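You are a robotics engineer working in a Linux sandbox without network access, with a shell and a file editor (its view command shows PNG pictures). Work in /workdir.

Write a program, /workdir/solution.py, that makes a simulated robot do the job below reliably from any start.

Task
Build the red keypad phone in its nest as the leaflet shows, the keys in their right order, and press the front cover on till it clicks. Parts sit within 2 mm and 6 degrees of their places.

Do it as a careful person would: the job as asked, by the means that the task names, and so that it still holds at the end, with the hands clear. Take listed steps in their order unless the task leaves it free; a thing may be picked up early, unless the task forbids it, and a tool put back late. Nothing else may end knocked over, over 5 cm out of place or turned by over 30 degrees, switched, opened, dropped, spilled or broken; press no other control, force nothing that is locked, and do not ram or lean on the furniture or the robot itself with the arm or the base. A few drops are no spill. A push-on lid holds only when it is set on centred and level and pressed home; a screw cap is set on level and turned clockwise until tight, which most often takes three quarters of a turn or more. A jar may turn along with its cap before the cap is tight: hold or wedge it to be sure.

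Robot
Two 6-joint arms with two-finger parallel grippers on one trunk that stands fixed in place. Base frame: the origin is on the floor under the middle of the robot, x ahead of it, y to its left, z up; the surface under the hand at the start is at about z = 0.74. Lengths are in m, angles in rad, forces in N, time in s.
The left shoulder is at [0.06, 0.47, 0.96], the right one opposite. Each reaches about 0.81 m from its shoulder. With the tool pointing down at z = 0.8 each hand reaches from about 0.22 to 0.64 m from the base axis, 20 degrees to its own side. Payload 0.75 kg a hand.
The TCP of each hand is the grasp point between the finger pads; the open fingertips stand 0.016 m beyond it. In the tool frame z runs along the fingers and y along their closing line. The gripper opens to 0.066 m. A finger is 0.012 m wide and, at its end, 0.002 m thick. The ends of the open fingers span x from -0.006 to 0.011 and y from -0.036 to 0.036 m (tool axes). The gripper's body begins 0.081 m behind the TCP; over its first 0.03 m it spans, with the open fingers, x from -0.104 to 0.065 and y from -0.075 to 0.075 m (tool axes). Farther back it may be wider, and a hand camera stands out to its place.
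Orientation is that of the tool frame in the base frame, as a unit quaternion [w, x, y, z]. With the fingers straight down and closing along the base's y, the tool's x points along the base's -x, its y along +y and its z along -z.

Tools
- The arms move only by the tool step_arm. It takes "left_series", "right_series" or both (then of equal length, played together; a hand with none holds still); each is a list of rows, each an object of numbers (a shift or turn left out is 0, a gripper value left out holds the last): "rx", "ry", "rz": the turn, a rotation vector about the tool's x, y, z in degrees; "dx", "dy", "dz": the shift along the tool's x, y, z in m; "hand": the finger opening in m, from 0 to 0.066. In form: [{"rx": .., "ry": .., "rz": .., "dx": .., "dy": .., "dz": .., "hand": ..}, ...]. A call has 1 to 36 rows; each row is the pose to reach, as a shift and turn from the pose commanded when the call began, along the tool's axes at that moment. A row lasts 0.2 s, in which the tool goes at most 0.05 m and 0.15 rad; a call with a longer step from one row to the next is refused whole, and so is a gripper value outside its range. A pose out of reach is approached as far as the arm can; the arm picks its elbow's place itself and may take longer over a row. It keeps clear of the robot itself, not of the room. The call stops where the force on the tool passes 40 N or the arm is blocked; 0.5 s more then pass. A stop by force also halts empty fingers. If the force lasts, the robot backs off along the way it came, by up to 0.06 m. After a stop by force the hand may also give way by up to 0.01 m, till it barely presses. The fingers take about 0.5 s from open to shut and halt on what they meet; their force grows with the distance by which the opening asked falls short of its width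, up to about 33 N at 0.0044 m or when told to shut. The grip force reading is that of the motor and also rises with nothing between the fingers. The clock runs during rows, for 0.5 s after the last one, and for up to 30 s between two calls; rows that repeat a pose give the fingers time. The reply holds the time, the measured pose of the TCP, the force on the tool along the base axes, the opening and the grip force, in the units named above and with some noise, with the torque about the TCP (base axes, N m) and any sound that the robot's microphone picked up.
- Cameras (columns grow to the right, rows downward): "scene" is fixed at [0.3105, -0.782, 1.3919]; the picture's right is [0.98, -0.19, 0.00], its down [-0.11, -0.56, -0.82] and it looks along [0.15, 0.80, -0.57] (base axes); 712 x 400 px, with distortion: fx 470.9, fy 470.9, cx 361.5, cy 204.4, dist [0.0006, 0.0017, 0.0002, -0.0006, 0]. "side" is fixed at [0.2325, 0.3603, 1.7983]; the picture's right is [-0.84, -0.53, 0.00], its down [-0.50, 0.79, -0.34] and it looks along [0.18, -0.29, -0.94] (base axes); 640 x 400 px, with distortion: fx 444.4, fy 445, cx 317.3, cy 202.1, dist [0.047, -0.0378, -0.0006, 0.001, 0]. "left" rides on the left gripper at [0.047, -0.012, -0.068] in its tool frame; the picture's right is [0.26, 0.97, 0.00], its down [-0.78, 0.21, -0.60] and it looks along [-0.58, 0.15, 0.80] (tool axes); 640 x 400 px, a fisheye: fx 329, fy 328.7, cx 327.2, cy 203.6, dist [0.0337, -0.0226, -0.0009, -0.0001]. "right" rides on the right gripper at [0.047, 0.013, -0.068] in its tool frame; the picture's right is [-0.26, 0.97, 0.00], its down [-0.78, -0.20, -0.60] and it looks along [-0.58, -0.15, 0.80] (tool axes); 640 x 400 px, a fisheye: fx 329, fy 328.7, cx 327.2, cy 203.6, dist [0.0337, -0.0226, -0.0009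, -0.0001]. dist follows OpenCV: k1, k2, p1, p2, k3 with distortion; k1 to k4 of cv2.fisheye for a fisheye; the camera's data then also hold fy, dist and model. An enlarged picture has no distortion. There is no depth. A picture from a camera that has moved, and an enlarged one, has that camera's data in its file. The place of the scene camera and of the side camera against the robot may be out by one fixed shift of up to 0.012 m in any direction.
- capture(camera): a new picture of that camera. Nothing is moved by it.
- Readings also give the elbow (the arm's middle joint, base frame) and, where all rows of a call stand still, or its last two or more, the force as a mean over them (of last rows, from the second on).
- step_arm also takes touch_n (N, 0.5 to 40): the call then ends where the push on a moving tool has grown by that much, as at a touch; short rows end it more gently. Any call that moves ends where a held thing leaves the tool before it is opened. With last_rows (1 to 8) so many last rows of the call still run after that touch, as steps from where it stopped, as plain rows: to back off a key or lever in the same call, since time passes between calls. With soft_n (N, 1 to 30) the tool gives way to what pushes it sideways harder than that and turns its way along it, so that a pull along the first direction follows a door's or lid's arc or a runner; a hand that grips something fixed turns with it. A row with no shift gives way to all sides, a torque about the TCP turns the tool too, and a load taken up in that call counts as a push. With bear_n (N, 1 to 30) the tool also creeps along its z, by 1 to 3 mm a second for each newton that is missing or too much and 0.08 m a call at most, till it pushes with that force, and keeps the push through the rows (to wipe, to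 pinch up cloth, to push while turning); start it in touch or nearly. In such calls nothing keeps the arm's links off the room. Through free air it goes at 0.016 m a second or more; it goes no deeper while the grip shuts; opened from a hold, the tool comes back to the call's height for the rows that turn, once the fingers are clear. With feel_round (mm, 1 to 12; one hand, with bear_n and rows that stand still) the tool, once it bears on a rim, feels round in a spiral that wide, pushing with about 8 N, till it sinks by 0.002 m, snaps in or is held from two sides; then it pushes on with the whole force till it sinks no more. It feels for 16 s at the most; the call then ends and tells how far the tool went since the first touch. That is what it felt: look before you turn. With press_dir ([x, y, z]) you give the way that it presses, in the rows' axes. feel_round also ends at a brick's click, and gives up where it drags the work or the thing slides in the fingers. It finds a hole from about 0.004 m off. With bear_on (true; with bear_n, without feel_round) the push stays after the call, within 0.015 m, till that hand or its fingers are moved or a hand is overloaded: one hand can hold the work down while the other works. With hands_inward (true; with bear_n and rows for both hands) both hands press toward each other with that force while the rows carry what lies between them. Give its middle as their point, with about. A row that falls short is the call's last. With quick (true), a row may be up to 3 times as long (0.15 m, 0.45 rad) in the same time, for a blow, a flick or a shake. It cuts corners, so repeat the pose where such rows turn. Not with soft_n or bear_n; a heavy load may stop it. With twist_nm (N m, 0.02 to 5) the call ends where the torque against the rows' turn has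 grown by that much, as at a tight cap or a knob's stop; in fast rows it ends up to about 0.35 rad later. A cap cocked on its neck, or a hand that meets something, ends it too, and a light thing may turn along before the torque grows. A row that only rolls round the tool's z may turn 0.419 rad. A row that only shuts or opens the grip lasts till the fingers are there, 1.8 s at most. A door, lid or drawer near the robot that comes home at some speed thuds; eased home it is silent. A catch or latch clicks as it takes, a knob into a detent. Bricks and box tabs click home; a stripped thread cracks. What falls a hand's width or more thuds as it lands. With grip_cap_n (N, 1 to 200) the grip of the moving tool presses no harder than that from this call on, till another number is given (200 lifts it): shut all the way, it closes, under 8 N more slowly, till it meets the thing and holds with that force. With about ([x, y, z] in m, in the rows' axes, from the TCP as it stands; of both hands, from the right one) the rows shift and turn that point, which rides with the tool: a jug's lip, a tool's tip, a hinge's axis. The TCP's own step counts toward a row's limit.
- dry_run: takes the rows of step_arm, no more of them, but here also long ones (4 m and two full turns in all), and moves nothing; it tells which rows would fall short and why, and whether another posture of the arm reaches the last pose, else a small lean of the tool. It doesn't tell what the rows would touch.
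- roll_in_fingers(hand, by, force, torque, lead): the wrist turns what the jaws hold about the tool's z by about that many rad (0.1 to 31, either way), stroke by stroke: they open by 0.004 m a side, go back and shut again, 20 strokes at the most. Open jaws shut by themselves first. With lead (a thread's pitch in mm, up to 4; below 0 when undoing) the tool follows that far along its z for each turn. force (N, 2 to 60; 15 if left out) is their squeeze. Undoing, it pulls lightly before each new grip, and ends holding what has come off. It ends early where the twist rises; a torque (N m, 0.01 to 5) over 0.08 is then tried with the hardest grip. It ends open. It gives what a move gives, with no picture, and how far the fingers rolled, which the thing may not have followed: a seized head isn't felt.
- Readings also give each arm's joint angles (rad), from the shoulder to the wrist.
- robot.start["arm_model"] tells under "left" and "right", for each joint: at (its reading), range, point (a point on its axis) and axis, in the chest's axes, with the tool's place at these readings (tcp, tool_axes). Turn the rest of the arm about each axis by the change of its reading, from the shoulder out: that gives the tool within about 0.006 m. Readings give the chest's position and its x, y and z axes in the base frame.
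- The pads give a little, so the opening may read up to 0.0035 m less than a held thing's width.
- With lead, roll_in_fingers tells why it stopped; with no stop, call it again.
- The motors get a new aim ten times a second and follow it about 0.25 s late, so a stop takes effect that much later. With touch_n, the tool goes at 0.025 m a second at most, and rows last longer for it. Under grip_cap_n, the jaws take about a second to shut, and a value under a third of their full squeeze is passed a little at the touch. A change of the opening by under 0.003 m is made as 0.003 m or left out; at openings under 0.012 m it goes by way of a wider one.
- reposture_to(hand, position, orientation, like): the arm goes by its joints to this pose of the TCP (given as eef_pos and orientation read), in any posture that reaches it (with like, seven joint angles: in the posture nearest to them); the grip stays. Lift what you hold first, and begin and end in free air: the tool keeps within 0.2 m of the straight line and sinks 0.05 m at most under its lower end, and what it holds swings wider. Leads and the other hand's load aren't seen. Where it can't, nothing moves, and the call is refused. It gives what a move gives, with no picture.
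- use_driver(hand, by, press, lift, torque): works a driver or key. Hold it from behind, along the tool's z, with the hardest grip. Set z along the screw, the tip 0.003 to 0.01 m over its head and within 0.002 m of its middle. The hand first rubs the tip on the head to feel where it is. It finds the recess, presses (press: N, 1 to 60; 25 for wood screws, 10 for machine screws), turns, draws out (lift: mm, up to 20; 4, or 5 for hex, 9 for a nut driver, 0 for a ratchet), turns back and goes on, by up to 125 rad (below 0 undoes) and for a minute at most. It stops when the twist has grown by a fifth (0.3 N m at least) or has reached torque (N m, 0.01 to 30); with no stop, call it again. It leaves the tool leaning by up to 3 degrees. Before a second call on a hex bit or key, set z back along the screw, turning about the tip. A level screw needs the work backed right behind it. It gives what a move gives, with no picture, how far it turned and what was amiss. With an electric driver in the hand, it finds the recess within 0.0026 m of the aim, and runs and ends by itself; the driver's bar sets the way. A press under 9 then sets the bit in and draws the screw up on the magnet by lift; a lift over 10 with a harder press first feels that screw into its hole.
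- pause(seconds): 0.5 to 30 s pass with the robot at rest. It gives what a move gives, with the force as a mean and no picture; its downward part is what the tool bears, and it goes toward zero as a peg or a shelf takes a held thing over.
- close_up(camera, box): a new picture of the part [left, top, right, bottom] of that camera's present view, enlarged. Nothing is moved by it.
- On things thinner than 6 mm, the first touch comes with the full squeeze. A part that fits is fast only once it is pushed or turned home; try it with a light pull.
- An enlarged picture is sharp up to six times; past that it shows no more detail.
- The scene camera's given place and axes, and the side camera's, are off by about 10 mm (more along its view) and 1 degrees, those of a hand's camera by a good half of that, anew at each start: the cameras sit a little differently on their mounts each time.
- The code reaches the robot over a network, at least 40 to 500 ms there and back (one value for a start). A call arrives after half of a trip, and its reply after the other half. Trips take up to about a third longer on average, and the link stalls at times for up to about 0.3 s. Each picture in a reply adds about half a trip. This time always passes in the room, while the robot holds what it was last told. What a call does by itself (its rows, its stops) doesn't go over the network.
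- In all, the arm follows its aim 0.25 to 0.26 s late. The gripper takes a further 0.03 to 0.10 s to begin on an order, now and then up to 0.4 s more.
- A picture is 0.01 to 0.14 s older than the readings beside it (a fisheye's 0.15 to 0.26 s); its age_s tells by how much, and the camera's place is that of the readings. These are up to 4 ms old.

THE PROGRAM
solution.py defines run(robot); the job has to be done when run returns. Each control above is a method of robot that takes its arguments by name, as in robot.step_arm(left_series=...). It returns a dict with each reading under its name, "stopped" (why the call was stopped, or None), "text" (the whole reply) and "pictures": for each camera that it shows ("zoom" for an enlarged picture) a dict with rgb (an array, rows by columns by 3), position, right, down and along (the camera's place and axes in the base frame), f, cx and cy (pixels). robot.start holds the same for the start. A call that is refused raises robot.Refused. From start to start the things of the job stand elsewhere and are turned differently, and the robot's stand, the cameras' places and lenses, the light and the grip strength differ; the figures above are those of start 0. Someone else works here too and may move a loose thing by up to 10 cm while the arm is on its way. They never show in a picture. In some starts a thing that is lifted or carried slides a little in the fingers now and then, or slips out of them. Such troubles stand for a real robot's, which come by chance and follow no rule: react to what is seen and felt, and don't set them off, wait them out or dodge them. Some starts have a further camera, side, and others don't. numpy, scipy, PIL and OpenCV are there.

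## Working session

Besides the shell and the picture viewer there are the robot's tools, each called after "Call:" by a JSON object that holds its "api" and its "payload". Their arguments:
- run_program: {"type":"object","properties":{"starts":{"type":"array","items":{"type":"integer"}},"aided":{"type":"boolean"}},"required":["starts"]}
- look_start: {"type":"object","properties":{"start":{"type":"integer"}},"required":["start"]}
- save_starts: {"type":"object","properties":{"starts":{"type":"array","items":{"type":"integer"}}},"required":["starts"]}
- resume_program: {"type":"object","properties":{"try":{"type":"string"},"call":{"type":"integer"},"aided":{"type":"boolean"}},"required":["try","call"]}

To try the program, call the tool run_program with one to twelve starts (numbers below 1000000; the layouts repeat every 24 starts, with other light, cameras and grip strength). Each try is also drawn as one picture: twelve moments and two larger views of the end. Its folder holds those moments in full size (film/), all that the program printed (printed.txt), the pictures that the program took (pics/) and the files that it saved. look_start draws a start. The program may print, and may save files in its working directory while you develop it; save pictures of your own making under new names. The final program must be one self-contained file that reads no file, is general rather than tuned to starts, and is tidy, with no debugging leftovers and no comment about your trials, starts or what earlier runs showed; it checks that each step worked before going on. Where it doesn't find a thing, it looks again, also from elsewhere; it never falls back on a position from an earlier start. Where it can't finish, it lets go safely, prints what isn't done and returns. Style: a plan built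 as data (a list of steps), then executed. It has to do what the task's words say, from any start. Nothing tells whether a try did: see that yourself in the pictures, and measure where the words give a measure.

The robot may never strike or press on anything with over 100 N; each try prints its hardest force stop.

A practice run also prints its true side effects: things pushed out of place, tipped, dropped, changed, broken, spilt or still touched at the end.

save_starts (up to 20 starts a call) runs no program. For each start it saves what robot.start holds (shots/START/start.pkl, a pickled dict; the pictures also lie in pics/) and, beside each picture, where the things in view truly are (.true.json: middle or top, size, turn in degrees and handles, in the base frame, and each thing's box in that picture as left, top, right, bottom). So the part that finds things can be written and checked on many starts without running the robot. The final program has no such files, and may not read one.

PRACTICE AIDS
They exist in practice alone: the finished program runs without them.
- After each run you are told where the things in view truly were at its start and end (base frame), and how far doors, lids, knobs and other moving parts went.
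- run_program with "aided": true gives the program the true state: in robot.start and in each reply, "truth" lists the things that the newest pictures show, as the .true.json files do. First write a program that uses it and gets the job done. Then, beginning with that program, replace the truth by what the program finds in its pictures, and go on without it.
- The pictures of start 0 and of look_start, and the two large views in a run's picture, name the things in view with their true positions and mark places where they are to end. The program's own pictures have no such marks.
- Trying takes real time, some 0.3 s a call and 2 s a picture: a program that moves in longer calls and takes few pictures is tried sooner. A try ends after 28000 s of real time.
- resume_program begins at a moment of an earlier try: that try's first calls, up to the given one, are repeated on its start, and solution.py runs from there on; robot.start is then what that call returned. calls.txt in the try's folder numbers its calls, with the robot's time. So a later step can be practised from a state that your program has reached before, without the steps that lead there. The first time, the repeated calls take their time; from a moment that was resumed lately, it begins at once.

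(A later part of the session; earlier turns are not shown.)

```bash
cd /workdir; cat src/6_planner.py src/8_run.py
```

```text
# ---------------------------------------------------------------- planning grasps

WIDEST_GRASP = 0.057
TIP_WIDTH = 0.01
OVERLAP = 1.2 * MM
PICK_MARGINS = ((5 * MM, 0.0), (3.5 * MM, 0.6), (2.2 * MM, 1.8))
LEANS = np.arange(-45, 46, 5) * DEG
RELEASE = 4.5 * MM
HOVER = 0.03
STAGING_NEAR = np.array([0.35, 0.02])
STAGING_COST = 5.0
TURNS_LEFT = {"top": 0, "near side": 1, "far side": 1, "foot": 2}
GAZE = unit(TIP - CAMERA_MOUNT["left"][:3, 3] * (1, 0, 1))

# Bars that can be pinched apart from a part's outline, as (middle, size) in mm.
BARS = {"front cover": (((24.9, -24), (6.2, 44)), ((-24.9, -24), (6.2, 44)), ((0, -57), (34, 9.9)))}
# Low walls by which a thin part can be lifted, as (middle, size, room beside them for a fingertip) in mm.
WALLS = {"board": (((0, 11.85), (45.9, 7.6), 1.4), ((0, 52.4), (17.9, 9.9), 3.5),
                   ((19.15, 27), (7.6, 37.9), 3.5), ((-19.15, 27), (7.6, 37.9), 3.5))}
WALL_HEIGHT = 2 * MM
# Parts whose corners are sharp and near enough to each other to be pinched across a diagonal.
CORNERED = ("display",)


@dataclass
class Grasp:
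    """The tool's pose in a part's frame, the part's width between the fingers, and how poor a grasp that is.

    The fingers reach so deep down the part's sides, which are so thick. A grasp that is askew needs
    more room than its width, and may turn the part till it is held squarely. In a grasp with a ledge,
    the fingertips are set down on the part itself, that far from its walls.
    """
    hold: np.ndarray
    width: float
    cost: float = 0.0
    depth: float = 0.0
    thick: float = 0.0
    room: float = 0.0
    square: np.ndarray = None
    ledge: float = 0.0


@dataclass
class Move:
    """A part is taken by this arm with this grasp, and put down in its seat or, for now, on the table."""
    cost: float
    arm: Arm
    grasp: Grasp
    opening: float
    target: np.ndarray
    to_seat: bool


def shallowness(depth):
    return (4 * MM / np.clip(depth, 0.3 * MM, 5 * MM)) ** 2 + 120 * max(1.6 - depth / MM, 0)


def jam_cost(terrain, tool, width):
    """What speaks against shutting the fingers to this width, where they may meet something else first."""
    return 8 * np.clip(-terrain.gaps(carry(tool, finger_points(width))).min() / MM - 0.2, 0, 1)


def pinches(length, width, thick, leans):
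    """Ways to pinch a block across its width, in a frame on the middle of its top: the grasp and the spot pinched.

    A block of no length stands for two opposite corners, which are met by the deepest points of the fingertips.
    """
    depths = [thick] + ([thick + 2.2 * MM] if thick < 4 * MM else []) + [
        depth for depth in np.array([2.2, 3, 3.7, 4.5, 6]) * MM if depth < thick - 0.4 * MM and length]
    farthest = length / 2 - 8 * MM
    steps = round(farthest / (7 * MM if width < 0.02 else 12 * MM))
    offsets = np.linspace(-farthest, farthest, 2 * steps + 1) if steps > 0 else [0.0]
    for lean, offset, depth in itertools.product(leans, offsets, depths):
        tool = tool_pose((0, 0, 0), 0, lean)
        downhill = np.array([-np.sign(tool[2, 0] + 1e-9), 0, 0])
        touching = min(TIP_WIDTH, depth / (abs(np.sin(lean)) + 1e-9))
        corner, middle = carry(tool, [TIP + downhill * TIP_WIDTH / 2, TIP + downhill * (TIP_WIDTH - touching) / 2])
        if not length and touching < TIP_WIDTH:
            middle = (2 * corner + middle) / 3
        tool[:3, 3] = offset - middle[0], 0, -depth - corner[2]
        cost = shallowness(min(depth, thick + OVERLAP)) + 1.5 * (1 - touching / TIP_WIDTH)
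        cost += 3 * abs(offset) / length if length else 3 if depth > thick else 8
        yield Grasp(tool, width, cost, depth, thick), np.array([offset, 0, -depth / 2])


def blocks_of(name, face, with_bars):
    """What can be pinched when this face is up: a frame on its top with y across it, length, width and thickness."""
    shape = SHAPES[name]
    to_part = inverse(pose(FACES[face], -FACES[face] @ shape.middle))
    extent = np.abs(FACES[face] @ shape.size)
    blocks = [((0, 0), extent[:2])] + [np.array(bar) * MM for bar in BARS.get(name, ()) if with_bars]
    for (centre, size), yaw in itertools.product(blocks, range(0, 360, 15 if (name, face) == ("motor", "top") else 90)):
        length, width = size[::-1] if yaw % 180 == 90 else size
        if width < WIDEST_GRASP and (size is blocks[0][1] or width < length):
            yield to_part @ pose(about_z(yaw * DEG), [*centre, extent[2] / 2]), length, width, extent[2]
    for x, y in itertools.product((1, -1), repeat=2) if name in CORNERED and extent[2] == shape.size[2] else ():
        frame = pose(about_z(np.arctan2(x * extent[0], y * extent[1])), UP * extent[2] / 2)
        yield to_part @ frame, 0.0, np.hypot(*extent[:2]) - 0.8 * MM, extent[2]


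def wall_grasps(name):
    shape = SHAPES[name]
    for (centre, size, ledge), back in itertools.product(WALLS.get(name, ()), (0, np.pi)):
        frame = pose(about_z(back + np.pi / 2 * (size[0] > size[1])), np.array([*centre, 0]) * MM + UP * shape.size[2])
        lever = abs(frame[:3, 3] @ frame[:3, 0])
        for grasp, _ in pinches(min(size) * MM, max(size) * MM, WALL_HEIGHT, LEANS):
            if grasp.depth == WALL_HEIGHT:
                yield replace(grasp, hold=shifted(frame, UP * WALL_HEIGHT) @ grasp.hold, ledge=ledge * MM,
                              cost=grasp.cost + 30 * lever + 2 / ledge)


@functools.cache
def square_grasps(name, face):
    return [replace(grasp, hold=frame @ grasp.hold) for frame, *block in blocks_of(name, face, False)
            for grasp, _ in pinches(*block, LEANS)] + list(wall_grasps(name))


def askew_grasps(name, face, source):
    """Grasps with the hand rolled and turned against the part: level with the table, or leaning far for reach."""
    for frame, length, width, thick in blocks_of(name, face, True):
        up = (source @ frame)[2, :3]
        pitch, bank = np.arctan2(up[0], up[2]), np.arctan2(-up[1], up[2])
        most = (64 if width < 0.015 else 45) * DEG
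        twists = [(roll * DEG, skew * DEG) for roll in range(-24, 25, 8) for skew in (0, 8, 16, 24, 32, 43, 53)
                  for skew in {skew, -skew} if abs(skew * DEG) < most - 10 * DEG]
        for leans, turns in (((-20, 0, 14, 28), [(bank, 0.0)]), ((-50, -42, 25, 34, 41), twists)):
            pinched = pinches(length, width, thick, np.array(leans) * DEG + pitch)
            for (grasp, spot), (roll, skew) in itertools.product(pinched, turns):
                across, slant = width * np.cos(roll), np.tan(abs(skew))
                room = width / np.cos(skew) - across + 0.018 * slant + thick * np.tan(abs(roll))
                sunk = pose(None, -UP * width / 2 * np.sin(abs(roll)) * (width > 0.012))
                inside = 2 * abs(spot[0]) + width * slant + min(TIP_WIDTH / np.cos(skew), 0.3 * length) <= length
                if inside and across + room < WIDEST_GRASP and abs(roll) + abs(skew) < most:
                    tipping = 800 * width * roll ** 2 if width > 5 * thick else 0.0
                    yield Grasp(frame @ turned_about(spot, about_z(skew) @ about_x(roll)) @ sunk @ grasp.hold, across,
                                grasp.cost + 1 + (5 + 150 * width) * np.hypot(roll, skew) + tipping, grasp.depth,
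                                thick, room, frame @ grasp.hold)


def leans_onto(name, face):
    """How a part may lean as it is let go and still come to lie with this face up, as (cost, rotation)."""
    extent, leans = np.abs(FACES[face] @ SHAPES[name].size), [(0.0, np.eye(3))]
    for (axis, about), sign in itertools.product(((1, about_x), (0, about_y)), (1, -1)):
        slight, tipping = min(15 * DEG, 0.01 / extent[axis]), np.arctan2(extent[axis], extent[2])
        if face == "top" or axis == 1:
            leans.append((2.1, about(sign * slight)))
        if face == "top":
            leans.append((4.2, about(2 * sign * slight)))
        if face == "top" and "foot" in faces_of(name):
            leans += [(cost, about(sign * (tipping - spare * DEG))) for cost, spare in ((9, 22), (12, 12), (16, 6))]
    return leans


class Planner:
    """Chooses how to take one part and where to put it, in the workplace as it is known now."""

    def __init__(self, place, step):
        self.place, self.step, self.name, self.shape = place, step, step.part, SHAPES[step.part]
        self.others = place.loose_things(step.part)
        self.terrains = [place.table.ground(self.others), relief_of(place.phone, place.nest)]
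        self.seat = place.seat_of(step.part)
        self.rise = (step.guide + step.gap) * MM + 0.004 * self.shape.radius
        tilts = np.array([-1, -0.55, 0.55, 1]) * 1.1 * MM / self.shape.radius if self.shape.radius < 0.03 else ()
        self.seats = [(0.0, self.seat)] + [
            (2 * abs(tilt) * self.shape.radius / MM,
             resting(self.shape, self.seat[:3, :3] @ about(tilt), self.seat[:3, 3]))
            for about in (about_x, about_y) for tilt in tilts]

    def gaps(self, points):
        return np.minimum(*(terrain.gaps(points) for terrain in self.terrains))

    def posture_cost(self, arm, tool):
        joints = arm.solve(tool, 0.02)
        if joints is None or arm.solve(shifted(tool, UP * HOVER)) is None:
            return np.inf
        room = self.gaps(carry(tool, PALM)).min()
        if room < 0.003:
            return np.inf
        return (20 * max(joints[1] - 1.14, 0) + 25 * max(1.1 - joints[2], 0) ** 2 + 3 * max(0.55 - joints[4], 0)
                + 0.3 * abs(joints[3]) + 3 * max(abs(joints[5]) - 2.7, 0) + 120 * max(0.018 - room, 0)
                + 3 * (1 + tool[2, 2]) + 5 * (1 + tool[2, :3] @ GAZE) ** 2)

    def pick_cost(self, arm, grasp, source):
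        """What speaks against taking the part so, and how far to open the fingers for it."""
        tool, table = source @ grasp.hold, self.place.table.height
        cost = self.posture_cost(arm, tool) if abs(tool[2, 1]) < 0.6 else np.inf
        if cost == np.inf:
            return np.inf, WIDE_OPEN
        tips, foot = carry(tool, finger_points(grasp.width))[:, 2].min(), carry(source, self.shape.corners)[:, 2].min()
        if tips < table - 1.5 * MM:
            return np.inf, WIDE_OPEN
        edges = carry(grasp.hold, TIP + np.outer((-0.5, 0.5), (0, grasp.width, 0))) * (1, 1, 0)
        ground = np.clip(carry(source, edges)[:, 2].min(), table, table + 1.5 * MM)
        depth = min(grasp.depth, grasp.thick + OVERLAP)
        cost += shallowness(min(depth, grasp.depth - max(ground - tips, 0))) - shallowness(depth)
        if foot > table + 2.5 * MM and self.shape.radius < 0.02:
            cost += 5 * max(foot + 0.5 * MM - tips, 0) / MM
        cost += jam_cost(self.terrains[1], tool, grasp.width)
        choices = []
        for margin, extra in [(grasp.ledge, 0.0)] if grasp.ledge else PICK_MARGINS:
            opening = min(round(grasp.width + grasp.room + 2 * margin, 4), WIDE_OPEN)
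            points = carry(grasp.hold, finger_points(opening))
            hits = np.clip(-(self.gaps(carry(source, points)) + 0.8 * MM) / (2.5 * MM), 0, 1)
            if grasp.ledge:
                hits *= (np.abs(points[:, :2]) > self.shape.size[:2] / 2 + 2 * MM).any(axis=1)
            choices.append((cost + extra + 6 * hits.max() + 40 * hits.mean(), opening))
        return min(choices)

    def finger_room(self, grasp, target):
        """The least gap under the fingers as they let the part go in this pose."""
        points = np.vstack([finger_points(grasp.width + extra, margin=0.6) for extra in (0.0, RELEASE)])
        return self.gaps(carry(target @ grasp.hold, points)).min()

    def put_cost(self, arm, grasp, target, good_room, least_room):
        cost = self.posture_cost(arm, target @ grasp.hold)
        room = self.finger_room(grasp, target) if cost < np.inf else 0.0
        return cost + 1.3 * max(good_room - room, 0) / MM if room >= least_room else np.inf

    def seating(self, arm, grasp, slack=0.0):
        """The cost of seating the part with this grasp, and its pose then: level, or a little tilted for reach."""
        best = np.inf, self.seat
        for extra, target in self.seats:
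            if extra < best[0] - 2:
                hidden = 8 * (1 + (target @ grasp.hold)[2, :3] @ GAZE) ** 2 + 3 * (grasp.width < 8 * MM)
                cost = self.put_cost(arm, grasp, shifted(target, UP * self.rise), 2 * MM, -1 * MM - slack)
                best = min(best, (extra + hidden + cost, target), key=lambda way: way[0])
        return best

    def release_over(self, grasp, target):
        """Where the part is let go: clear of its guides, and with the fingers clear of the phone."""
        above = shifted(target, UP * self.rise)
        return shifted(above, UP * max(0.5 * MM - self.finger_room(grasp, above), 0))

    def seatings(self):
        """The moves that seat the part, without the cost of picking it up, the cheapest first."""
        moves = []
        for arm, grasp in itertools.product(self.place.arms.values(), square_grasps(self.name, "top")):
            cost, target = self.seating(arm, grasp)
            if cost < np.inf:
                moves.append(Move(grasp.cost + cost, arm, grasp, WIDE_OPEN, target, True))
        if not moves:
            raise Trouble("no arm reaches the seat of the %s" % self.name)
        return sorted(moves, key=lambda move: move.cost)

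    def stagings(self):
        """Poses on the table from which the part can go on, as (cost of the rest, pose), the cheapest first."""
        spots = self.place.table.open_spots(self.shape.radius + 0.025, STAGING_NEAR, self.others)
        options, flush = [], [move for move in self.seatings if move.grasp.depth <= move.grasp.thick]
        onward = [move for arm in self.place.arms.values() for move in [each for each in flush if each.arm is arm][:12]]
        faces = FACES if self.shape.radius < SMALL else ["top"]
        for spot, yaw, face in itertools.product(spots, np.arange(0, 360, 30) * DEG, faces):
            if face == "top":
                target = resting(self.shape, about_z(yaw), spot)
                rest = min((move.cost + self.pick_cost(move.arm, move.grasp, target)[0] for move in onward),
                           default=np.inf)
            else:
                rest = self.seatings[0].cost + 25 * TURNS_LEFT[face]
            rest += STAGING_COST + 40 * max(STAGING_NEAR[0] - spot[0], 0)
            options += [(rest + extra, resting(self.shape, about_z(yaw) @ lean @ FACES[face], spot))
                        for extra, lean in leans_onto(self.name, face)]
        return sorted(options, key=lambda option: option[0])

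    def via_table(self, picks, best):
        """The best of a given move and those that follow one of these picks by putting the part on the table."""
        picks = sorted(picks, key=lambda pick: pick.cost)[:400]
        for rest, target in self.stagings:
            for pick in picks:
                if pick.cost + rest >= best.cost:
                    break
                if target[2, :3] @ pick.grasp.hold[:3, 2] < -0.35:
                    cost = pick.cost + rest + self.put_cost(pick.arm, pick.grasp, target, 0.0, -6 * MM)
                    if cost < best.cost:
                        best = Move(cost, pick.arm, pick.grasp, pick.opening, target, False)
        return best

    def best_move(self, source, failed):
        """The best move from where the part lies. Grasps like the (hold, blame) pairs that failed count as worse."""
        table = self.place.table
        source = shifted(source, UP * (table.height - table.height_under(self.shape, source)))
        beside = table.ground(self.others)
        beside.heights[widened(table.footprint(self.shape, source), 3 * MM) | table.bare] = -1
        beside.heights = cv2.dilate(beside.heights, np.ones((5, 5), np.uint8))

        def picked(arm, grasp):
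            cost, opening = self.pick_cost(arm, grasp, source)
            if cost < np.inf and grasp.square is not None:
                cost += jam_cost(beside, source @ grasp.hold, grasp.width)
            for other, blame in failed if cost < np.inf else ():
                unlike = difference(grasp.hold, other) / np.repeat([0.012, 0.4], 3)
                cost += blame * np.exp(-unlike @ unlike)
            return Move(grasp.cost + cost, arm, grasp, opening, None, False)

        best = Move(np.inf, None, None, WIDE_OPEN, None, False)
        for move in self.seatings:
            if move.cost < best.cost:
                pick = picked(move.arm, move.grasp)
                cost = move.cost + pick.cost - move.grasp.cost
                if cost < best.cost:
                    best = Move(cost, move.arm, move.grasp, pick.opening, move.target, True)
        faces = [face for face in faces_of(self.name) if source[2, :3] @ FACES[face][2] > 0.5]
        arms = [arm for side, arm in self.place.arms.items() if np.hypot(*(source[:3, 3] - SHOULDER[side])[:2]) < 0.82]
        for grasps_of, extra in ((square_grasps, 3), (functools.partial(askew_grasps, source=source), 9)):
            if best.cost > self.seatings[0].cost + STAGING_COST + extra:
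                picks = (picked(arm, grasp) for face in faces for grasp in grasps_of(self.name, face) for arm in arms)
                best = self.via_table([pick for pick in picks if pick.cost < np.inf], best)
        return best

    def pressing(self, spot):
        """How to set the shut fingertips' lower edge on a spot, with reach to spare below it: arm, tool pose, edge."""
        ways = []
        for arm, yaw, lean in itertools.product(self.place.arms.values(), range(0, 360, 15), range(15, 41, 5)):
            tool = tool_pose((0, 0, 0), yaw * DEG, lean * DEG)
            edge = TIP - (np.sign(tool[2, 0]) * TIP_WIDTH / 2, 0, 0)
            tool[:3, 3] = spot - carry(tool, edge)
            cost = self.posture_cost(arm, tool) + self.posture_cost(arm, shifted(tool, -UP * 0.05))
            ways.append((cost, arm, tool, edge))
        cost, *way = min(ways, key=lambda way: way[0])
        if cost == np.inf:
            raise Trouble("no hand reaches the %s" % self.name)
        return way

    def anywhere(self, arm, grasp):
        """A pose on the table for the part as it hangs in the fingers now."""
        rotation = (arm.tool @ inverse(grasp.hold))[:3, :3]
        spots = self.place.table.open_spots(self.shape.radius + 0.025, STAGING_NEAR, self.others)
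        targets = [resting(self.shape, about_z(yaw * DEG) @ rotation, spot)
                   for spot in spots for yaw in range(0, 360, 15)]
        return min(targets, key=lambda target: self.posture_cost(arm, target @ grasp.hold))

    def move_as_held(self, arm, grasp, to_seat):
        """Where to put the part, given how it has come to sit in the fingers."""
        cost, target = self.seating(arm, grasp, 0.8 * MM)
        best = Move(cost if to_seat else np.inf, arm, grasp, WIDE_OPEN, target, True)
        if best.cost == np.inf:
            best = self.via_table([Move(0.0, arm, grasp, WIDE_OPEN, None, False)], best)
        if best.cost == np.inf:
            raise Trouble("the %s cannot be put down as it is held" % self.name)
        return best


# ---------------------------------------------------------------- pressing

PRESS_FORCES = (10, 13, 16, 19, 22, 25, 28, 30, 32, 34, 35, 36, 36, 36)


def press_at(place, step, point):
    """Press one point of a seated part harder and harder till it clicks."""
    shape, seat = SHAPES[step.part], place.seat_of(step.part)
    spot = carry(seat, np.append(np.array(point) * MM, shape.size[2]))
    arm, tool, edge = Planner(place, SEATS[step.part]).pressing(spot)
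    place.use(arm.side).go(arm.solve(shifted(tool, UP * HOVER)), WIDE_OPEN)
    picture = arm.photo(spot, shape.radius)
    seen = fit(picture, shape, Estimate(seat, PHONE_DOUBT), [(place.phone, place.nest)])
    if conviction(picture, step.part, seen) <= 0:
        return
    arm.grip(0.0)
    clicks = arm.clicks
    arm.land(seen.pose @ inverse(seat) @ tool, edge[None], 0.8 * MM)
    touching, asked = arm.joints, np.zeros(3)
    with contextlib.suppress(Stopped):
        felt = UP * 4.0
        for force in PRESS_FORCES:
            asked += (UP * force - felt) * (0.4, 0.4, 0.9)
            felt = arm.push(touching, edge, asked)
            if arm.clicks > clicks:
                break
        for share in (0.6, 0.3):
            arm.push(touching, edge, share * asked)
    arm.push(touching, edge, np.zeros(3))
    arm.swing(edge, 8 * MM)
    arm.slide(shifted(arm.tool, UP * HOVER))


def press_home(place, step):
    """Press at one point after another till the part has clicked; if it will not, set it on anew."""
    for point in step.points:
        press_at(place, step, point)
        if any(arm.clicks for arm in place.arms.values()):
            place.pressed.append(step.part)
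            return
    place.unseat(step.part)
    Handling(place, SEATS[step.part]).move(place.locate(step.part))


# ---------------------------------------------------------------- the job

MOST_TROUBLES = 8


def is_done(place, step):
    return step.part in (place.seated if isinstance(step, Seat) else place.pressed)


def carry_out(place, step):
    if isinstance(step, Seat):
        Handling(place, step).advance()
    else:
        press_home(place, step)


def work(place):
    """Always go on with the first step that is not done: a part that has left its seat comes up again."""
    troubles = 0
    while step := next((step for step in PLAN if not is_done(place, step)), None):
        try:
            carry_out(place, step)
        except Trouble:
            troubles += 1
            if troubles > MOST_TROUBLES:
                raise


def run(robot):
    place = Workplace(robot)
    try:
        for side in place.arms:
            place.calibrate(side)
        place.survey()
        work(place)
    except Exception as trouble:
        undone = ["%s the %s" % (type(step).__name__.lower(), step.part) for step in PLAN if not is_done(place, step)]
        print("Stopped: %s. Not done: %s." % (trouble, ", ".join(undone)))
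    for arm in place.arms.values():
        with contextlib.suppress(Trouble):
            arm.park()
```

```bash
cd /workdir; cat src/4_arm.py
```

```text
# ---------------------------------------------------------------- free space

FLOOR_PLAN = (np.array([0.1, -0.75]), np.array([1.0, 0.75]))
PLAN_CELL = 1 * MM
RACK_HEIGHT = 0.011
LEAFLET_SLOPE = 2.6
STEEP_VIEW = np.cos(50 * DEG)
PLATFORM_CELLS = 75
PLATFORM_HEIGHT = 0.13


class Terrain:
    """Heights over a grid that lies in the x-y plane of a frame."""

    def __init__(self, frame, low, cell, heights):
        self.to_local, self.low, self.cell, self.heights = inverse(frame), low, cell, heights

    def cells(self, points):
        local = carry(self.to_local, points)
        index = np.clip((local[..., :2] - self.low) / self.cell, 0, np.array(self.heights.shape) - 1).astype(int)
        return (index[..., 0], index[..., 1]), local[..., 2]

    def at(self, points):
        return self.heights[self.cells(points)[0]]

    def gaps(self, points):
        index, heights = self.cells(points)
        return heights - self.heights[index]

    def add_box(self, shape, place):
        grid = np.meshgrid(*(np.linspace(-0.5, 0.5, 2 + int(size / self.cell * 1.5)) * size for size in shape.size))
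        index, heights = self.cells(carry(place, np.reshape(grid, (3, -1)).T + shape.middle))
        np.maximum.at(self.heights, index, heights)


def relief_of(shape, place):
    """The heights of a shape that lies level, in fine detail."""
    cell, low = 0.2 * MM, np.array([-0.056, -0.091])
    heights = np.full(np.round(-2 * low / cell).astype(int), -1, np.float32)
    layers = [slab.rings(level) for slab in shape.slabs
              for level in ([slab.top] if slab.top_outline is None else np.linspace(slab.bottom, slab.top, 5))]
    for rings in sorted(layers, key=lambda rings: rings[0][0, 2]):
        cv2.fillPoly(heights, [np.int32(np.round(((ring[:, :2] - low) / cell - 0.5) * 16)[:, ::-1]) for ring in rings],
                     float(rings[0][0, 2]), cv2.LINE_8, 4)
    return Terrain(place, low, cell, heights)


def widened(mask, width):
    return cv2.dilate(np.uint8(mask), np.ones((2 * round(width / PLAN_CELL) + 1,) * 2, np.uint8)) > 0


class Table:
    """Where the pictures have shown bare mat, and what stands in the hands' way."""

    def __init__(self, height):
        self.height = height
        size = tuple(np.round((FLOOR_PLAN[1] - FLOOR_PLAN[0]) / PLAN_CELL).astype(int))
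        self.bare, self.once_bare, self.seen, self.nest, self.fixed = (np.zeros(size, bool) for _ in range(5))
        self.leaflet = np.zeros(size, np.float32)
        self.clutter = self.terrain(np.full(size, 0.03, np.float32))

    def terrain(self, heights):
        return Terrain(pose(None, UP * self.height), FLOOR_PLAN[0], PLAN_CELL, heights)

    def height_under(self, shape, place):
        """The table's height as a part that touches it shows it best, else as the nest does."""
        lowest = carry(place, shape.corners)[:, 2].min()
        return lowest if lowest < self.height + 2.5 * MM else self.height

    def footprint(self, shape, place):
        mask = np.zeros(self.bare.shape, np.uint8)
        cells = np.int32((carry(place, shape.corners)[:, :2] - FLOOR_PLAN[0]) / PLAN_CELL)
        return cv2.fillConvexPoly(mask, cv2.convexHull(cells[:, ::-1].copy()), 1) > 0

    def note(self, picture):
        """Add a picture and return the cells that it shows.

        Mat once seen stays bare, unless a thing shows up well away from all known things.
        """
        rows, columns = np.ogrid[:picture.size[1], :picture.size[0]]
        right, down = (columns - picture.centre[0]) / picture.focal, (rows - picture.centre[1]) / picture.focal
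        slopes = -picture.camera[2, :3]
        steep = (slopes[0] * right + slopes[1] * down + slopes[2]) / np.sqrt(right ** 2 + down ** 2 + 1) > STEEP_VIEW
        marks = np.uint8((1 + (hues_in(picture) == MAT)) * (steep & ~hidden_in(picture)))
        seen = inverse(picture.camera) @ pose(None, [*(FLOOR_PLAN[0] + PLAN_CELL / 2), self.height])
        lens = np.array([[picture.focal, 0, picture.centre[0]], [0, picture.focal, picture.centre[1]], [0, 0, 1]])
        marks = cv2.warpPerspective(marks, lens @ (seen[:3, [1, 0, 3]] * (PLAN_CELL, PLAN_CELL, 1)),
                                    self.bare.shape[::-1], flags=cv2.INTER_NEAREST | cv2.WARP_INVERSE_MAP)
        covered = marks == 1
        new = cv2.erode(np.uint8(covered & ~widened(~self.bare, 0.016)), np.ones((3, 3), np.uint8))
        self.bare = (self.bare | (marks == 2)) & ~(covered & widened(new, 0.018))
        self.once_bare |= self.bare
        self.seen |= marks > 0
        return marks > 0

    def vacate(self, shape, place):
        """A part has been lifted from this pose: the mat is bare there, unless the part lay on a rack."""
        covered = self.footprint(shape, place)
        self.bare |= widened(covered, 0.015) & self.once_bare
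        if carry(place, shape.corners)[:, 2].max() < self.height + shape.size[2] + 2.5 * MM:
            self.bare |= widened(covered, 2 * MM)

    def redraw(self, pictures):
        """Forget what was known and go by these pictures."""
        self.bare[:] = self.once_bare[:] = self.seen[:] = False
        for picture in pictures:
            self.note(picture.arm.posed(picture))

    def find_leaflet(self, nest):
        """Whatever covers a wide area beyond the nest's middle is taken to rise steeply from its near edge."""
        self.nest = self.footprint(NEST, nest)
        self.fixed = ~self.bare & self.seen & ~widened(self.nest, 0.02)
        covered = np.uint8(self.fixed[::4, ::4])
        covered[:int((nest[0, 3] - FLOOR_PLAN[0][0]) / PLAN_CELL / 4)] = 0
        wide = cv2.morphologyEx(covered, cv2.MORPH_OPEN, np.ones((13, 41), np.uint8))
        behind = np.cumsum(np.maximum.accumulate(cv2.dilate(wide, np.ones((3, 9), np.uint8)), axis=0), axis=0)
        self.leaflet = cv2.resize(np.float32(behind * 4 * PLAN_CELL * LEAFLET_SLOPE), self.bare.shape[::-1],
                                  interpolation=cv2.INTER_NEAREST)
        self.furnish([])

    def ground(self, things):
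        """The heights of everything but the nest, given the (shape, pose) pairs of the loose parts."""
        racks = cv2.GaussianBlur(np.float32(~self.bare & ~widened(self.nest, 0.006)), (0, 0), 1.0)
        ground = self.terrain(np.maximum(np.clip(racks * 1.4 - 0.2, 0, 1) * np.float32(RACK_HEIGHT), self.leaflet))
        ground.heights[:PLATFORM_CELLS] = PLATFORM_HEIGHT
        for shape, place in things:
            ground.add_box(shape, place)
        return ground

    def furnish(self, things):
        """Set the heights that moves through free air keep away from."""
        heights = np.maximum(self.ground(things).heights, (self.nest | ~self.seen) * np.float32(0.024))
        self.clutter = self.terrain(cv2.dilate(heights, np.ones((17, 17), np.uint8)))

    def may_hold(self, shape, taken, with_nest):
        """A test for the points at which a shape's middle may lie, apart from these (shape, pose) pairs."""
        free = (self.leaflet == 0) & self.seen & (with_nest | ~widened(self.nest, 0.004))
        free[:PLATFORM_CELLS + 20] = False
        mask = widened(~self.bare & free, max(0.012, 0.8 * shape.radius)) & widened(free, 0.008)
        for other in taken:
            mask &= ~self.footprint(*other)
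        return self.terrain(mask).at

    def open_spots(self, radius, near, things):
        """Points near another, each with bare mat this far round it."""
        free = self.bare & (self.ground(things).heights < 0.5 * MM) & ~self.nest
        room = cv2.distanceTransform(np.uint8(free), cv2.DIST_L2, 3)[::10, ::10] * PLAN_CELL
        spots = FLOOR_PLAN[0] + 10 * PLAN_CELL * np.argwhere(room > min(radius, 0.9 * room.max()))
        chosen = []
        for spot in spots[np.argsort(np.linalg.norm(spots - near, axis=1))]:
            if len(chosen) < 3 and all(np.linalg.norm(spot - other) > 0.05 for other in chosen):
                chosen.append(spot)
        return [np.append(spot, self.height) for spot in chosen]


def box_points(x, y, z):
    """Points on the edges of a box."""
    grid = np.array(list(itertools.product(range(4), repeat=3)))
    grid = grid[np.isin(grid, (0, 3)).sum(axis=1) >= 2]
    low, high = np.array([x, y, z]).T
    return low + (high - low) * grid / 3


@functools.lru_cache(64)
def finger_points(opening, backs=(0, 2, 5, 10, 18, 30), margin=0.0):
    """Points round the fingers, in rings so many mm behind their tips."""
    rings = [np.column_stack([finger_section(max(back - UNSEEN_TIP, UNSEEN_TIP), side, opening, margin) * MM,
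                              np.full(4, TIP[2] - back * MM)]) for back in backs for side in (1, -1)]
    return np.vstack([ring + (np.roll(ring, -1, 0) - ring) * share for ring in rings for share in (0, 0.25, 0.5, 0.75)])


def finger_corners(*backs):
    return finger_points(WIDE_OPEN, backs).reshape(-1, 16, 3)[:, :4].reshape(-1, 3)


WIDE_OPEN = 0.066
PALM = np.vstack([box_points((-0.104, 0.03), (-0.035, 0.035), (-0.15, -0.081)),
                  box_points((-0.03, 0.03), (-0.075, 0.075), (-0.11, -0.081)),
                  box_points((0.035, 0.068), (-0.035, 0.035), (-0.11, -0.064)),
                  box_points((-0.03, 0.03), (-0.04, 0.04), (-0.22, -0.15)), finger_corners(70)])
OPEN_HAND = np.vstack([PALM, finger_corners(0, 30, 50), [TIP]])


# ---------------------------------------------------------------- the arms

CAMERA_MOUNT = {
    side: pose(turn(turn_vector(np.array([[0.256 * sign, 0.967, 0.0],
                                          [-0.776, 0.204 * sign, -0.597],
                                          [-0.578, 0.152 * sign, 0.802]]).T)),
               [0.047, -0.0125 * sign, -0.068])
    for side, sign in (("left", 1), ("right", -1))}
NEAREST_CAMERA_X = 0.2
JOINT_SIGNS = {"left": np.array([-1.0, 1, 1, -1, 1, -1]), "right": np.ones(6)}
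JOINT_EFFORT = np.array([2.0, 2.0, 1.5, 0.7, 1.0, 0.5])

# A joint sticks while its command is within a band about the point where it just bears its
# load, and creeps toward that point meanwhile.
STICK = np.array([0.16, 0.5, 0.53, 0.16, 0.25, 0.18]) * DEG
STICK_PER_METRE = np.array([0.0, 1.4, 0.0, 0.0, 0.0, 0.0]) * DEG
SAG = np.array([0.0, 0.0, 0.33, 0.0, 0.09, 0.0]) * DEG
SAG_PER_METRE = np.array([0.0, 2.9, 0.0, 0.0, 0.0, 0.0]) * DEG
CREEP_GAIN = np.array([2.0, 6.0, 2.5, 1.0, 1.0, 1.0])
STIFFNESS = np.array([100.0, 265.0, 227.0, 30.0, 80.0, 30.0])
LANDING_DRIFT = 0.7 * MM


class Arm:
    """One arm with its camera: its calibration, its commands and its last reading."""

    def __init__(self, robot, side, table):
        self.robot, self.side, self.table = robot, side, table
        self.lens = robot.start["pictures"][side]
        self.offsets = np.zeros(6)
        self.mount = CAMERA_MOUNT[side]
        self.load = np.zeros((0, 3))
        self.clicks = 0
        self.take(robot.start)
        self.lose_aim()

    def take(self, reply):
        self.reply = reply
        read = pose(from_quaternion(reply[self.side + "_orientation"]), reply[self.side + "_eef_pos"])
        self.read_joints = joints_at(self.side, read)
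        self.opening = reply[self.side + "_opening"]

    def lose_aim(self):
        """Guess the command from the reading, till the next absolute move sets it."""
        self.aim = self.aim_for(self.joints)
        self.aim_known = False

    @property
    def joints(self):
        return self.read_joints + self.offsets

    @property
    def tool(self):
        return tool_at(self.side, self.joints)

    def solve(self, tool, slack=0.0):
        """The joints for a tool pose, or None where it is out of reach."""
        joints = joints_at(self.side, tool)
        return joints if in_range(joints, slack) and in_range(joints - self.offsets) else None

    def aim_for(self, joints, urge=0.0):
        """The command at which the arm rests with these true joint angles, pulling this far toward a side."""
        tool, _, points = chain(self.side, joints)
        lever = np.linalg.norm(((points[3] + tool[:3, 3]) / 2 - points[0])[:2])
        stick = 0.95 * (STICK + STICK_PER_METRE * lever)
        return joints - self.offsets - SAG - SAG_PER_METRE * lever + np.clip(urge, -stick, stick)

    def play(self, aims, opening=None, **options):
        """Run commands, one a row."""
        aims = np.clip(aims, JOINT_MIN, JOINT_MAX)
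        for first in range(0, len(aims), 30):
            batch = aims[first:first + 30]
            start = tool_at(self.side, self.aim)
            rows = []
            for aim in batch:
                step = difference(start, tool_at(self.side, aim)) / [1, 1, 1, DEG, DEG, DEG]
                rows.append(dict(zip(("dx", "dy", "dz", "rx", "ry", "rz"), step.round(6).tolist())))
                if opening is not None:
                    rows[-1]["hand"] = float(np.clip(opening, 0, WIDE_OPEN))
            try:
                self.take(self.robot.step_arm(**{self.side + "_series": rows}, **options))
            except self.robot.Refused as refusal:
                raise Stopped("the %s arm refused a move: %s" % (self.side, refusal)) from refusal
            self.aim = batch[-1]
            self.clicks += any(sound in str(self.reply.get("heard")) for sound in ("click", "snap"))
            if self.reply["stopped"] or any("out of reach" in key for key in self.reply):
                self.lose_aim()
                raise Stopped("the %s arm stopped: %s" % (self.side, self.reply["stopped"] or "out of reach"))

    def rows_to(self, aims, pace=1.0, last=None):
        """The way through these commands, cut into rows that the robot accepts."""
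        rows, last = [], self.aim if last is None else last
        for aim in aims:
            count = 1
            while True:
                part = [last + (aim - last) * (i + 1) / count for i in range(count)]
                tools = [tool_at(self.side, joints) for joints in [last] + part]
                steps = np.array([difference(a, b) for a, b in zip(tools, tools[1:])])
                size = max(np.linalg.norm(steps[:, :3], axis=1).max() / 0.04,
                           np.linalg.norm(steps[:, 3:], axis=1).max() / 0.14,
                           np.abs(aim - last).max() / count / 0.18) / pace
                if size <= 1:
                    break
                count = max(count + 1, int(count * size))
            rows, last = rows + part, aim
        return rows

    def fix_aim(self):
        """Repeat the command as an absolute move, after which it is known exactly."""
        tool = tool_at(self.side, self.aim)
        like = np.insert(self.aim * JOINT_SIGNS[self.side], 2, 0.0)
        with contextlib.suppress(self.robot.Refused):
            self.take(self.robot.reposture_to(hand=self.side, position=tool[:3, 3].tolist(),
                                              orientation=to_quaternion(tool[:3, :3]), like=like.tolist()))
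            self.aim_known = True

    def clearance(self, joints):
        """The least gap under the hand and its load."""
        return self.table.clutter.gaps(carry(tool_at(self.side, joints), np.vstack([OPEN_HAND, self.load]))).min()

    def raised(self, joints, height):
        """A posture with the tool higher by so much, drawn back as far as the reach demands."""
        tool = tool_at(self.side, joints)
        inward = unit((SHOULDER[self.side] - tool[:3, 3]) * (1, 1, 0))
        for back in np.arange(0.2, 1.5, 0.3) * height:
            lifted = self.solve(shifted(tool, UP * height + inward * back))
            if lifted is not None:
                return lifted
        return joints - np.array([0, 2 * height, 0, 0, 0, 0])

    def route(self, goal):
        """Postures that lead to the goal with the most room that there is to be had."""
        start, best = self.joints, None
        enough = min(0.02, self.clearance(start), self.clearance(goal)) - 0.002
        for height in (0.0, 0.03, 0.06, 0.1, 0.16, 0.24):
            way = [self.raised(start, height), self.raised(goal, height), goal] if height else [goal]
            room = min(self.clearance(a + (b - a) * share) for a, b in zip([start] + way, way)
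                       for share in np.linspace(0, 1, 3 + int(np.abs(b - a).max() / 0.06)))
            if room >= enough:
                return way
            if best is None or room > best[0]:
                best = room, way
        if best[0] < min(enough, 0) - 0.02:
            raise Trouble("no free way for the %s hand" % self.side)
        return best[1]

    def go(self, goal, opening=None):
        """Move through free air to a posture."""
        way = self.route(goal)
        aims = [self.aim_for(joints, joints - before) for joints, before in zip(way, [self.joints] + way)]
        uncapped = {"grip_cap_n": 200} if opening else {}
        self.play(self.rows_to(aims, 0.6 if len(self.load) else 1.0), opening, **uncapped)
        if not self.aim_known:
            self.fix_aim()

    def follow(self, way, opening=None, pace=0.25):
        """Go through nearby postures, after taking up the slack of the joints that have to move."""
        present = self.joints
        urge = CREEP_GAIN * (way[-1] - present)
        taut = self.rows_to([self.aim_for(present, 0.8 * CREEP_GAIN * (way[0] - present))])
        self.play(taut + self.rows_to([self.aim_for(joints, urge) for joints in way], pace, taut[-1]), opening)

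    def slide(self, goal, opening=None):
        """Move the tool in a straight line to a pose."""
        start = self.tool
        step = difference(start, goal)
        count = 1 + int(np.linalg.norm(step[:3]) / 0.01)
        self.follow([joints_at(self.side, start @ twist(step * (i + 1) / count)) for i in range(count)], opening)

    def miss(self, goal, point):
        """How far a point that rides with the tool, and the tool's turn, are from the goal's."""
        tool = self.tool
        return np.concatenate([carry(goal, point) - carry(tool, point), turn_vector(goal[:3, :3] @ tool[:3, :3].T)])

    def settle(self, goal, points, tolerance, yaw=0.0, steady=False):
        """Correct the command till points that ride with the tool are near their goals; return what is still missing.

        The tolerance is given along two level axes, turned by the yaw, and upward. To be steady,
        the points must also be bound to stay within it for a moment as the arm creeps on.
        """
        joints, middle, tries = joints_at(self.side, goal), points.mean(axis=0), 45 if steady else 20
        weights = np.repeat([1, max(np.linalg.norm(points - middle, axis=1).max(), 0.02)], 3)
        ease = np.array([1, 0.5, 1, 0.7, 0.7, 1])
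        slopes = weights[:, None] * jacobian(self.side, joints, carry(goal, middle)) * ease
        solver = ease[:, None] * np.linalg.solve(slopes.T @ slopes + 1e-5 * np.eye(6), slopes.T) * weights
        learnt, before = np.zeros(6), None
        for done in range(tries):
            now = (carry(goal, points) - carry(self.tool, points)) @ about_z(yaw) / tolerance
            off, limit = np.abs(now).max(), 1 + 1.5 * (done / tries) ** 2
            ahead = np.inf if before is None else np.abs(now + 0.7 * (now - before)).max()
            if off < limit and (ahead < limit or not steady):
                break
            if steady and off < 1.4 * limit and (before is None or ahead < off - 0.05):
                before = now
                self.play([self.aim])
                continue
            step = solver @ (self.miss(goal, middle) * (1, 1, 1, 0.5, 0.5, 0.7))
            self.play(self.rows_to([self.aim_for(joints, CREEP_GAIN * step) + learnt]))
            learnt, before = np.clip(learnt + np.clip(0.5 * step, -0.1 * DEG, 0.1 * DEG), -DEG, DEG), None
        else:
            self.aim_known = False
        return self.miss(goal, middle)

    def swing(self, point, rise):
        """Raise or lower a point that rides with the tool by the shoulder alone; the other joints stick meanwhile."""
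        joints = self.joints
        joints[1] += rise / jacobian(self.side, joints, carry(self.tool, point))[2, 1]
        self.follow([joints], pace=0.12)

    def land(self, goal, points, sideways):
        """Sink along the shoulder's arc to a goal where something stops the tool; return how far short that was."""
        middle = points.mean(axis=0)
        arc = jacobian(self.side, joints_at(self.side, goal), carry(goal, middle))[:3, 1]
        inward = unit((SHOULDER[self.side] - goal[:3, 3]) * (1, 1, 0))
        above = shifted(goal, arc / arc[2] * 8 * MM + inward * LANDING_DRIFT)
        if abs(self.miss(above, middle)[2]) > 3 * MM:
            self.slide(above)
        self.settle(above, points, (sideways, sideways, max(sideways, 1.3 * MM)))
        for press in (3.5 * MM, 7 * MM):
            self.swing(middle, self.miss(goal, middle)[2] - press)
            if self.miss(goal, middle)[2] > -0.7 * MM:
                break
        return -self.miss(goal, middle)[2]

    def push(self, joints, point, force):
        """Bear against a force with a point that rides with the tool, and that just touches in this posture."""
        urge = -force @ jacobian(self.side, joints, carry(tool_at(self.side, joints), point))[:3] / STIFFNESS
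        aim = self.aim_for(joints, urge) + urge
        self.play(self.rows_to([aim], 0.15) + [aim])
        return np.array(self.reply[self.side + "_force"])

    def relax(self):
        """Stop pressing, without moving."""
        self.play([self.aim_for(self.joints, np.array([0, -0.3 * DEG, 0, 0, 0, 0]))] * 2)

    def grip(self, opening, **options):
        """Work the fingers while the arm's command stays as it is."""
        self.play([self.aim] * 2, opening, **options)

    def photo(self, point=None, radius=0.0):
        """An enlarged picture of a ball about a point, or of the whole view."""
        self.take(self.robot.pause(seconds=0.5))
        tool, (height, width) = self.tool, self.lens["rgb"].shape[:2]
        camera, box = tool @ self.mount, np.array([0.5 * width - 0.55 * height, 0, 0.5 * width + 0.55 * height, height])
        if point is not None:
            seen = carry(inverse(camera), point)
            aside = np.hypot(seen[0], seen[1]) + 1e-9
            centre = self.lens["f"] * np.arctan2(aside, seen[2]) * seen[:2] / aside + (self.lens["cx"], self.lens["cy"])
            half = np.clip(self.lens["f"] * np.arctan(radius / np.linalg.norm(seen)), 40, height / 2)
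            centre = np.clip(centre, half, (width - half, height - half))
            box = np.concatenate([centre - half, centre + half])
        shot = self.robot.close_up(camera=self.side, box=[int(edge) for edge in box])["pictures"]["zoom"]
        picture = Picture(np.asarray(shot["rgb"], np.uint8), shot["f"], np.array([shot["cx"], shot["cy"]]), camera)
        picture.arm, picture.read_joints, picture.opening = self, self.read_joints, self.opening
        return self.posed(picture)

    def posed(self, picture):
        """A picture of this arm's camera, placed by the calibration as it is now."""
        tool = tool_at(self.side, picture.read_joints + self.offsets)
        picture.camera, picture.hiding = tool @ self.mount, [(fingers_shape(picture.opening, 0, 65, 0.7), tool)]
        return picture

    def viewpoint(self, point, distance, toward=UP, spin=None):
        """A posture whose camera sees a point from about this direction, between the open fingers."""
        postures, present = [], self.joints
        gaze = unit(carry(inverse(self.mount), TIP + (0.005, 0, 0)))
        to_tool = pose(about_x(np.pi) @ turn(np.cross(gaze, UP))) @ inverse(self.mount)
        for slant, bearing in [(0, 0)] + list(itertools.product((13, 26, 39, 50), range(0, 360, 30))):
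            aside = about_z(bearing * DEG) @ about_y(slant * DEG)
            off = np.arccos(np.clip(aside[:, 2] @ unit(toward), -1, 1))
            for roll, farther in itertools.product(np.arange(0, 360, 24) * DEG, (1.0, 1.3)):
                camera = pose(aside @ about_z(roll), point + aside[:, 2] * distance * farther)
                joints = self.solve(camera @ to_tool, 0.08)
                if joints is not None and camera[0, 3] > NEAREST_CAMERA_X:
                    effort = 0.25 * JOINT_EFFORT @ np.abs(joints - present) + 0.3 * abs(joints[3])
                    cost = 4 * off + 3 * (farther - 1) + effort
                    postures.append((cost + (0 if spin is None else abs(joints[5] - spin)), len(postures), joints))
        for _, _, joints in sorted(postures):
            if self.clearance(joints) > 0.015:
                return joints
        raise Trouble("the %s camera cannot be brought to look there" % self.side)

    def look(self, point, distance, radius, toward=UP, spin=None):
        self.go(self.viewpoint(point, distance, toward, spin), WIDE_OPEN)
        return self.photo(point, radius)

    def park(self):
        outward, self.aim_known = 0.25 if self.side == "left" else -0.25, False
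        self.go(np.array([outward, -0.55, 2.25, 0.0, 1.3, np.clip(self.joints[5], -1.5, 1.5)]))


# ---------------------------------------------------------------- calibration

OFFSET_DOUBT = np.array([1.5, 0.7, 0.7, 4.0, 2.5, 2.0]) * DEG
MOUNT_DOUBT = np.array([7 * MM] * 3 + [1.2 * DEG] * 3)
NEST_DOUBT = np.array([0.1, 0.1, 0.01, 0.05 * DEG, 0.05 * DEG, 1.0])


class Calibration:
    """The joints' offsets, the cameras' mounts and the nest's pose, from sights of the fingers and the nest."""

    def __init__(self, arms):
        self.arms, self.sights = arms, []
        self.numbers = np.zeros(12 * len(arms) + 6)
        self.doubt = np.concatenate([OFFSET_DOUBT, MOUNT_DOUBT] * len(arms) + [NEST_DOUBT])
        self.nest_guess, self.has_nest = np.eye(4), False

    def guess_nest(self, seen, height):
        self.nest_guess, self.has_nest = pose(about_z(yaw_of(seen)), [seen[0, 3], seen[1, 3], height]), True

    @property
    def nest(self):
        return self.nest_guess @ twist(self.numbers[-6:])

    def of_arm(self, arm, numbers):
        first = 12 * self.arms.index(arm)
        return numbers[first:first + 6], CAMERA_MOUNT[arm.side] @ twist(numbers[first + 6:first + 12])

    def misses(self, numbers):
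        result = [numbers / self.doubt]
        for arm, joints, seen, weight in self.sights:
            offsets, mount = self.of_arm(arm, numbers)
            thing = np.eye(4) if joints is None else (
                inverse(tool_at(arm.side, joints + offsets)) @ self.nest_guess @ twist(numbers[-6:]))
            result.append(weight @ difference(seen, inverse(mount) @ thing))
        return np.concatenate(result)

    def add(self, arm, picture, estimate, of_nest):
        seen = inverse(picture.camera) @ estimate.pose
        self.sights.append((arm, picture.read_joints if of_nest else None, seen,
                            np.linalg.cholesky(np.linalg.inv(estimate.covariance)).T))
        self.numbers = least_squares(self.misses, self.numbers, x_scale=self.doubt, loss="soft_l1", f_scale=2.5,
                                     max_nfev=12).x
        for each in self.arms:
            each.offsets, each.mount = self.of_arm(each, self.numbers)

    def add_fingers(self, arm):
        """Picture the fingers, half shut and open, to learn where the camera sits on the hand."""
        shifts = np.array(list(itertools.product((-0.016, -0.005, 0.005, 0.016), repeat=3)))
        for opening in (0.028, WIDE_OPEN):
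            arm.grip(opening)
            picture, tool = arm.photo(carry(arm.tool, TIP / 2), 0.05), arm.tool
            fingers, roots = fingers_shape(arm.opening, 0, 32), fingers_shape(arm.opening, 28, 65, 1.0)

            def fit_from(start, doubt, finest):
                picture.hiding = [(roots, start)]
                return fit(picture, fingers, Estimate(start, spread(0.01, 1.5 * DEG if finest > 1 else 0.1)), (),
                           spread(0.1 * MM, 0.3 * DEG), finest, Estimate(start, spread(doubt, 0)))

            best = max((fit_from(tool @ pose(None, shift), 0.006, 5) for shift in shifts), key=lambda e: e.score)
            best = fit_from(fit_from(best.pose, 2 * MM, 1).pose, 0.5 * MM, 1)
            if best.score < 0.55:
                return False
            self.add(arm, picture, best, of_nest=False)
            shifts = shifts[:1] * 0
        return True
```

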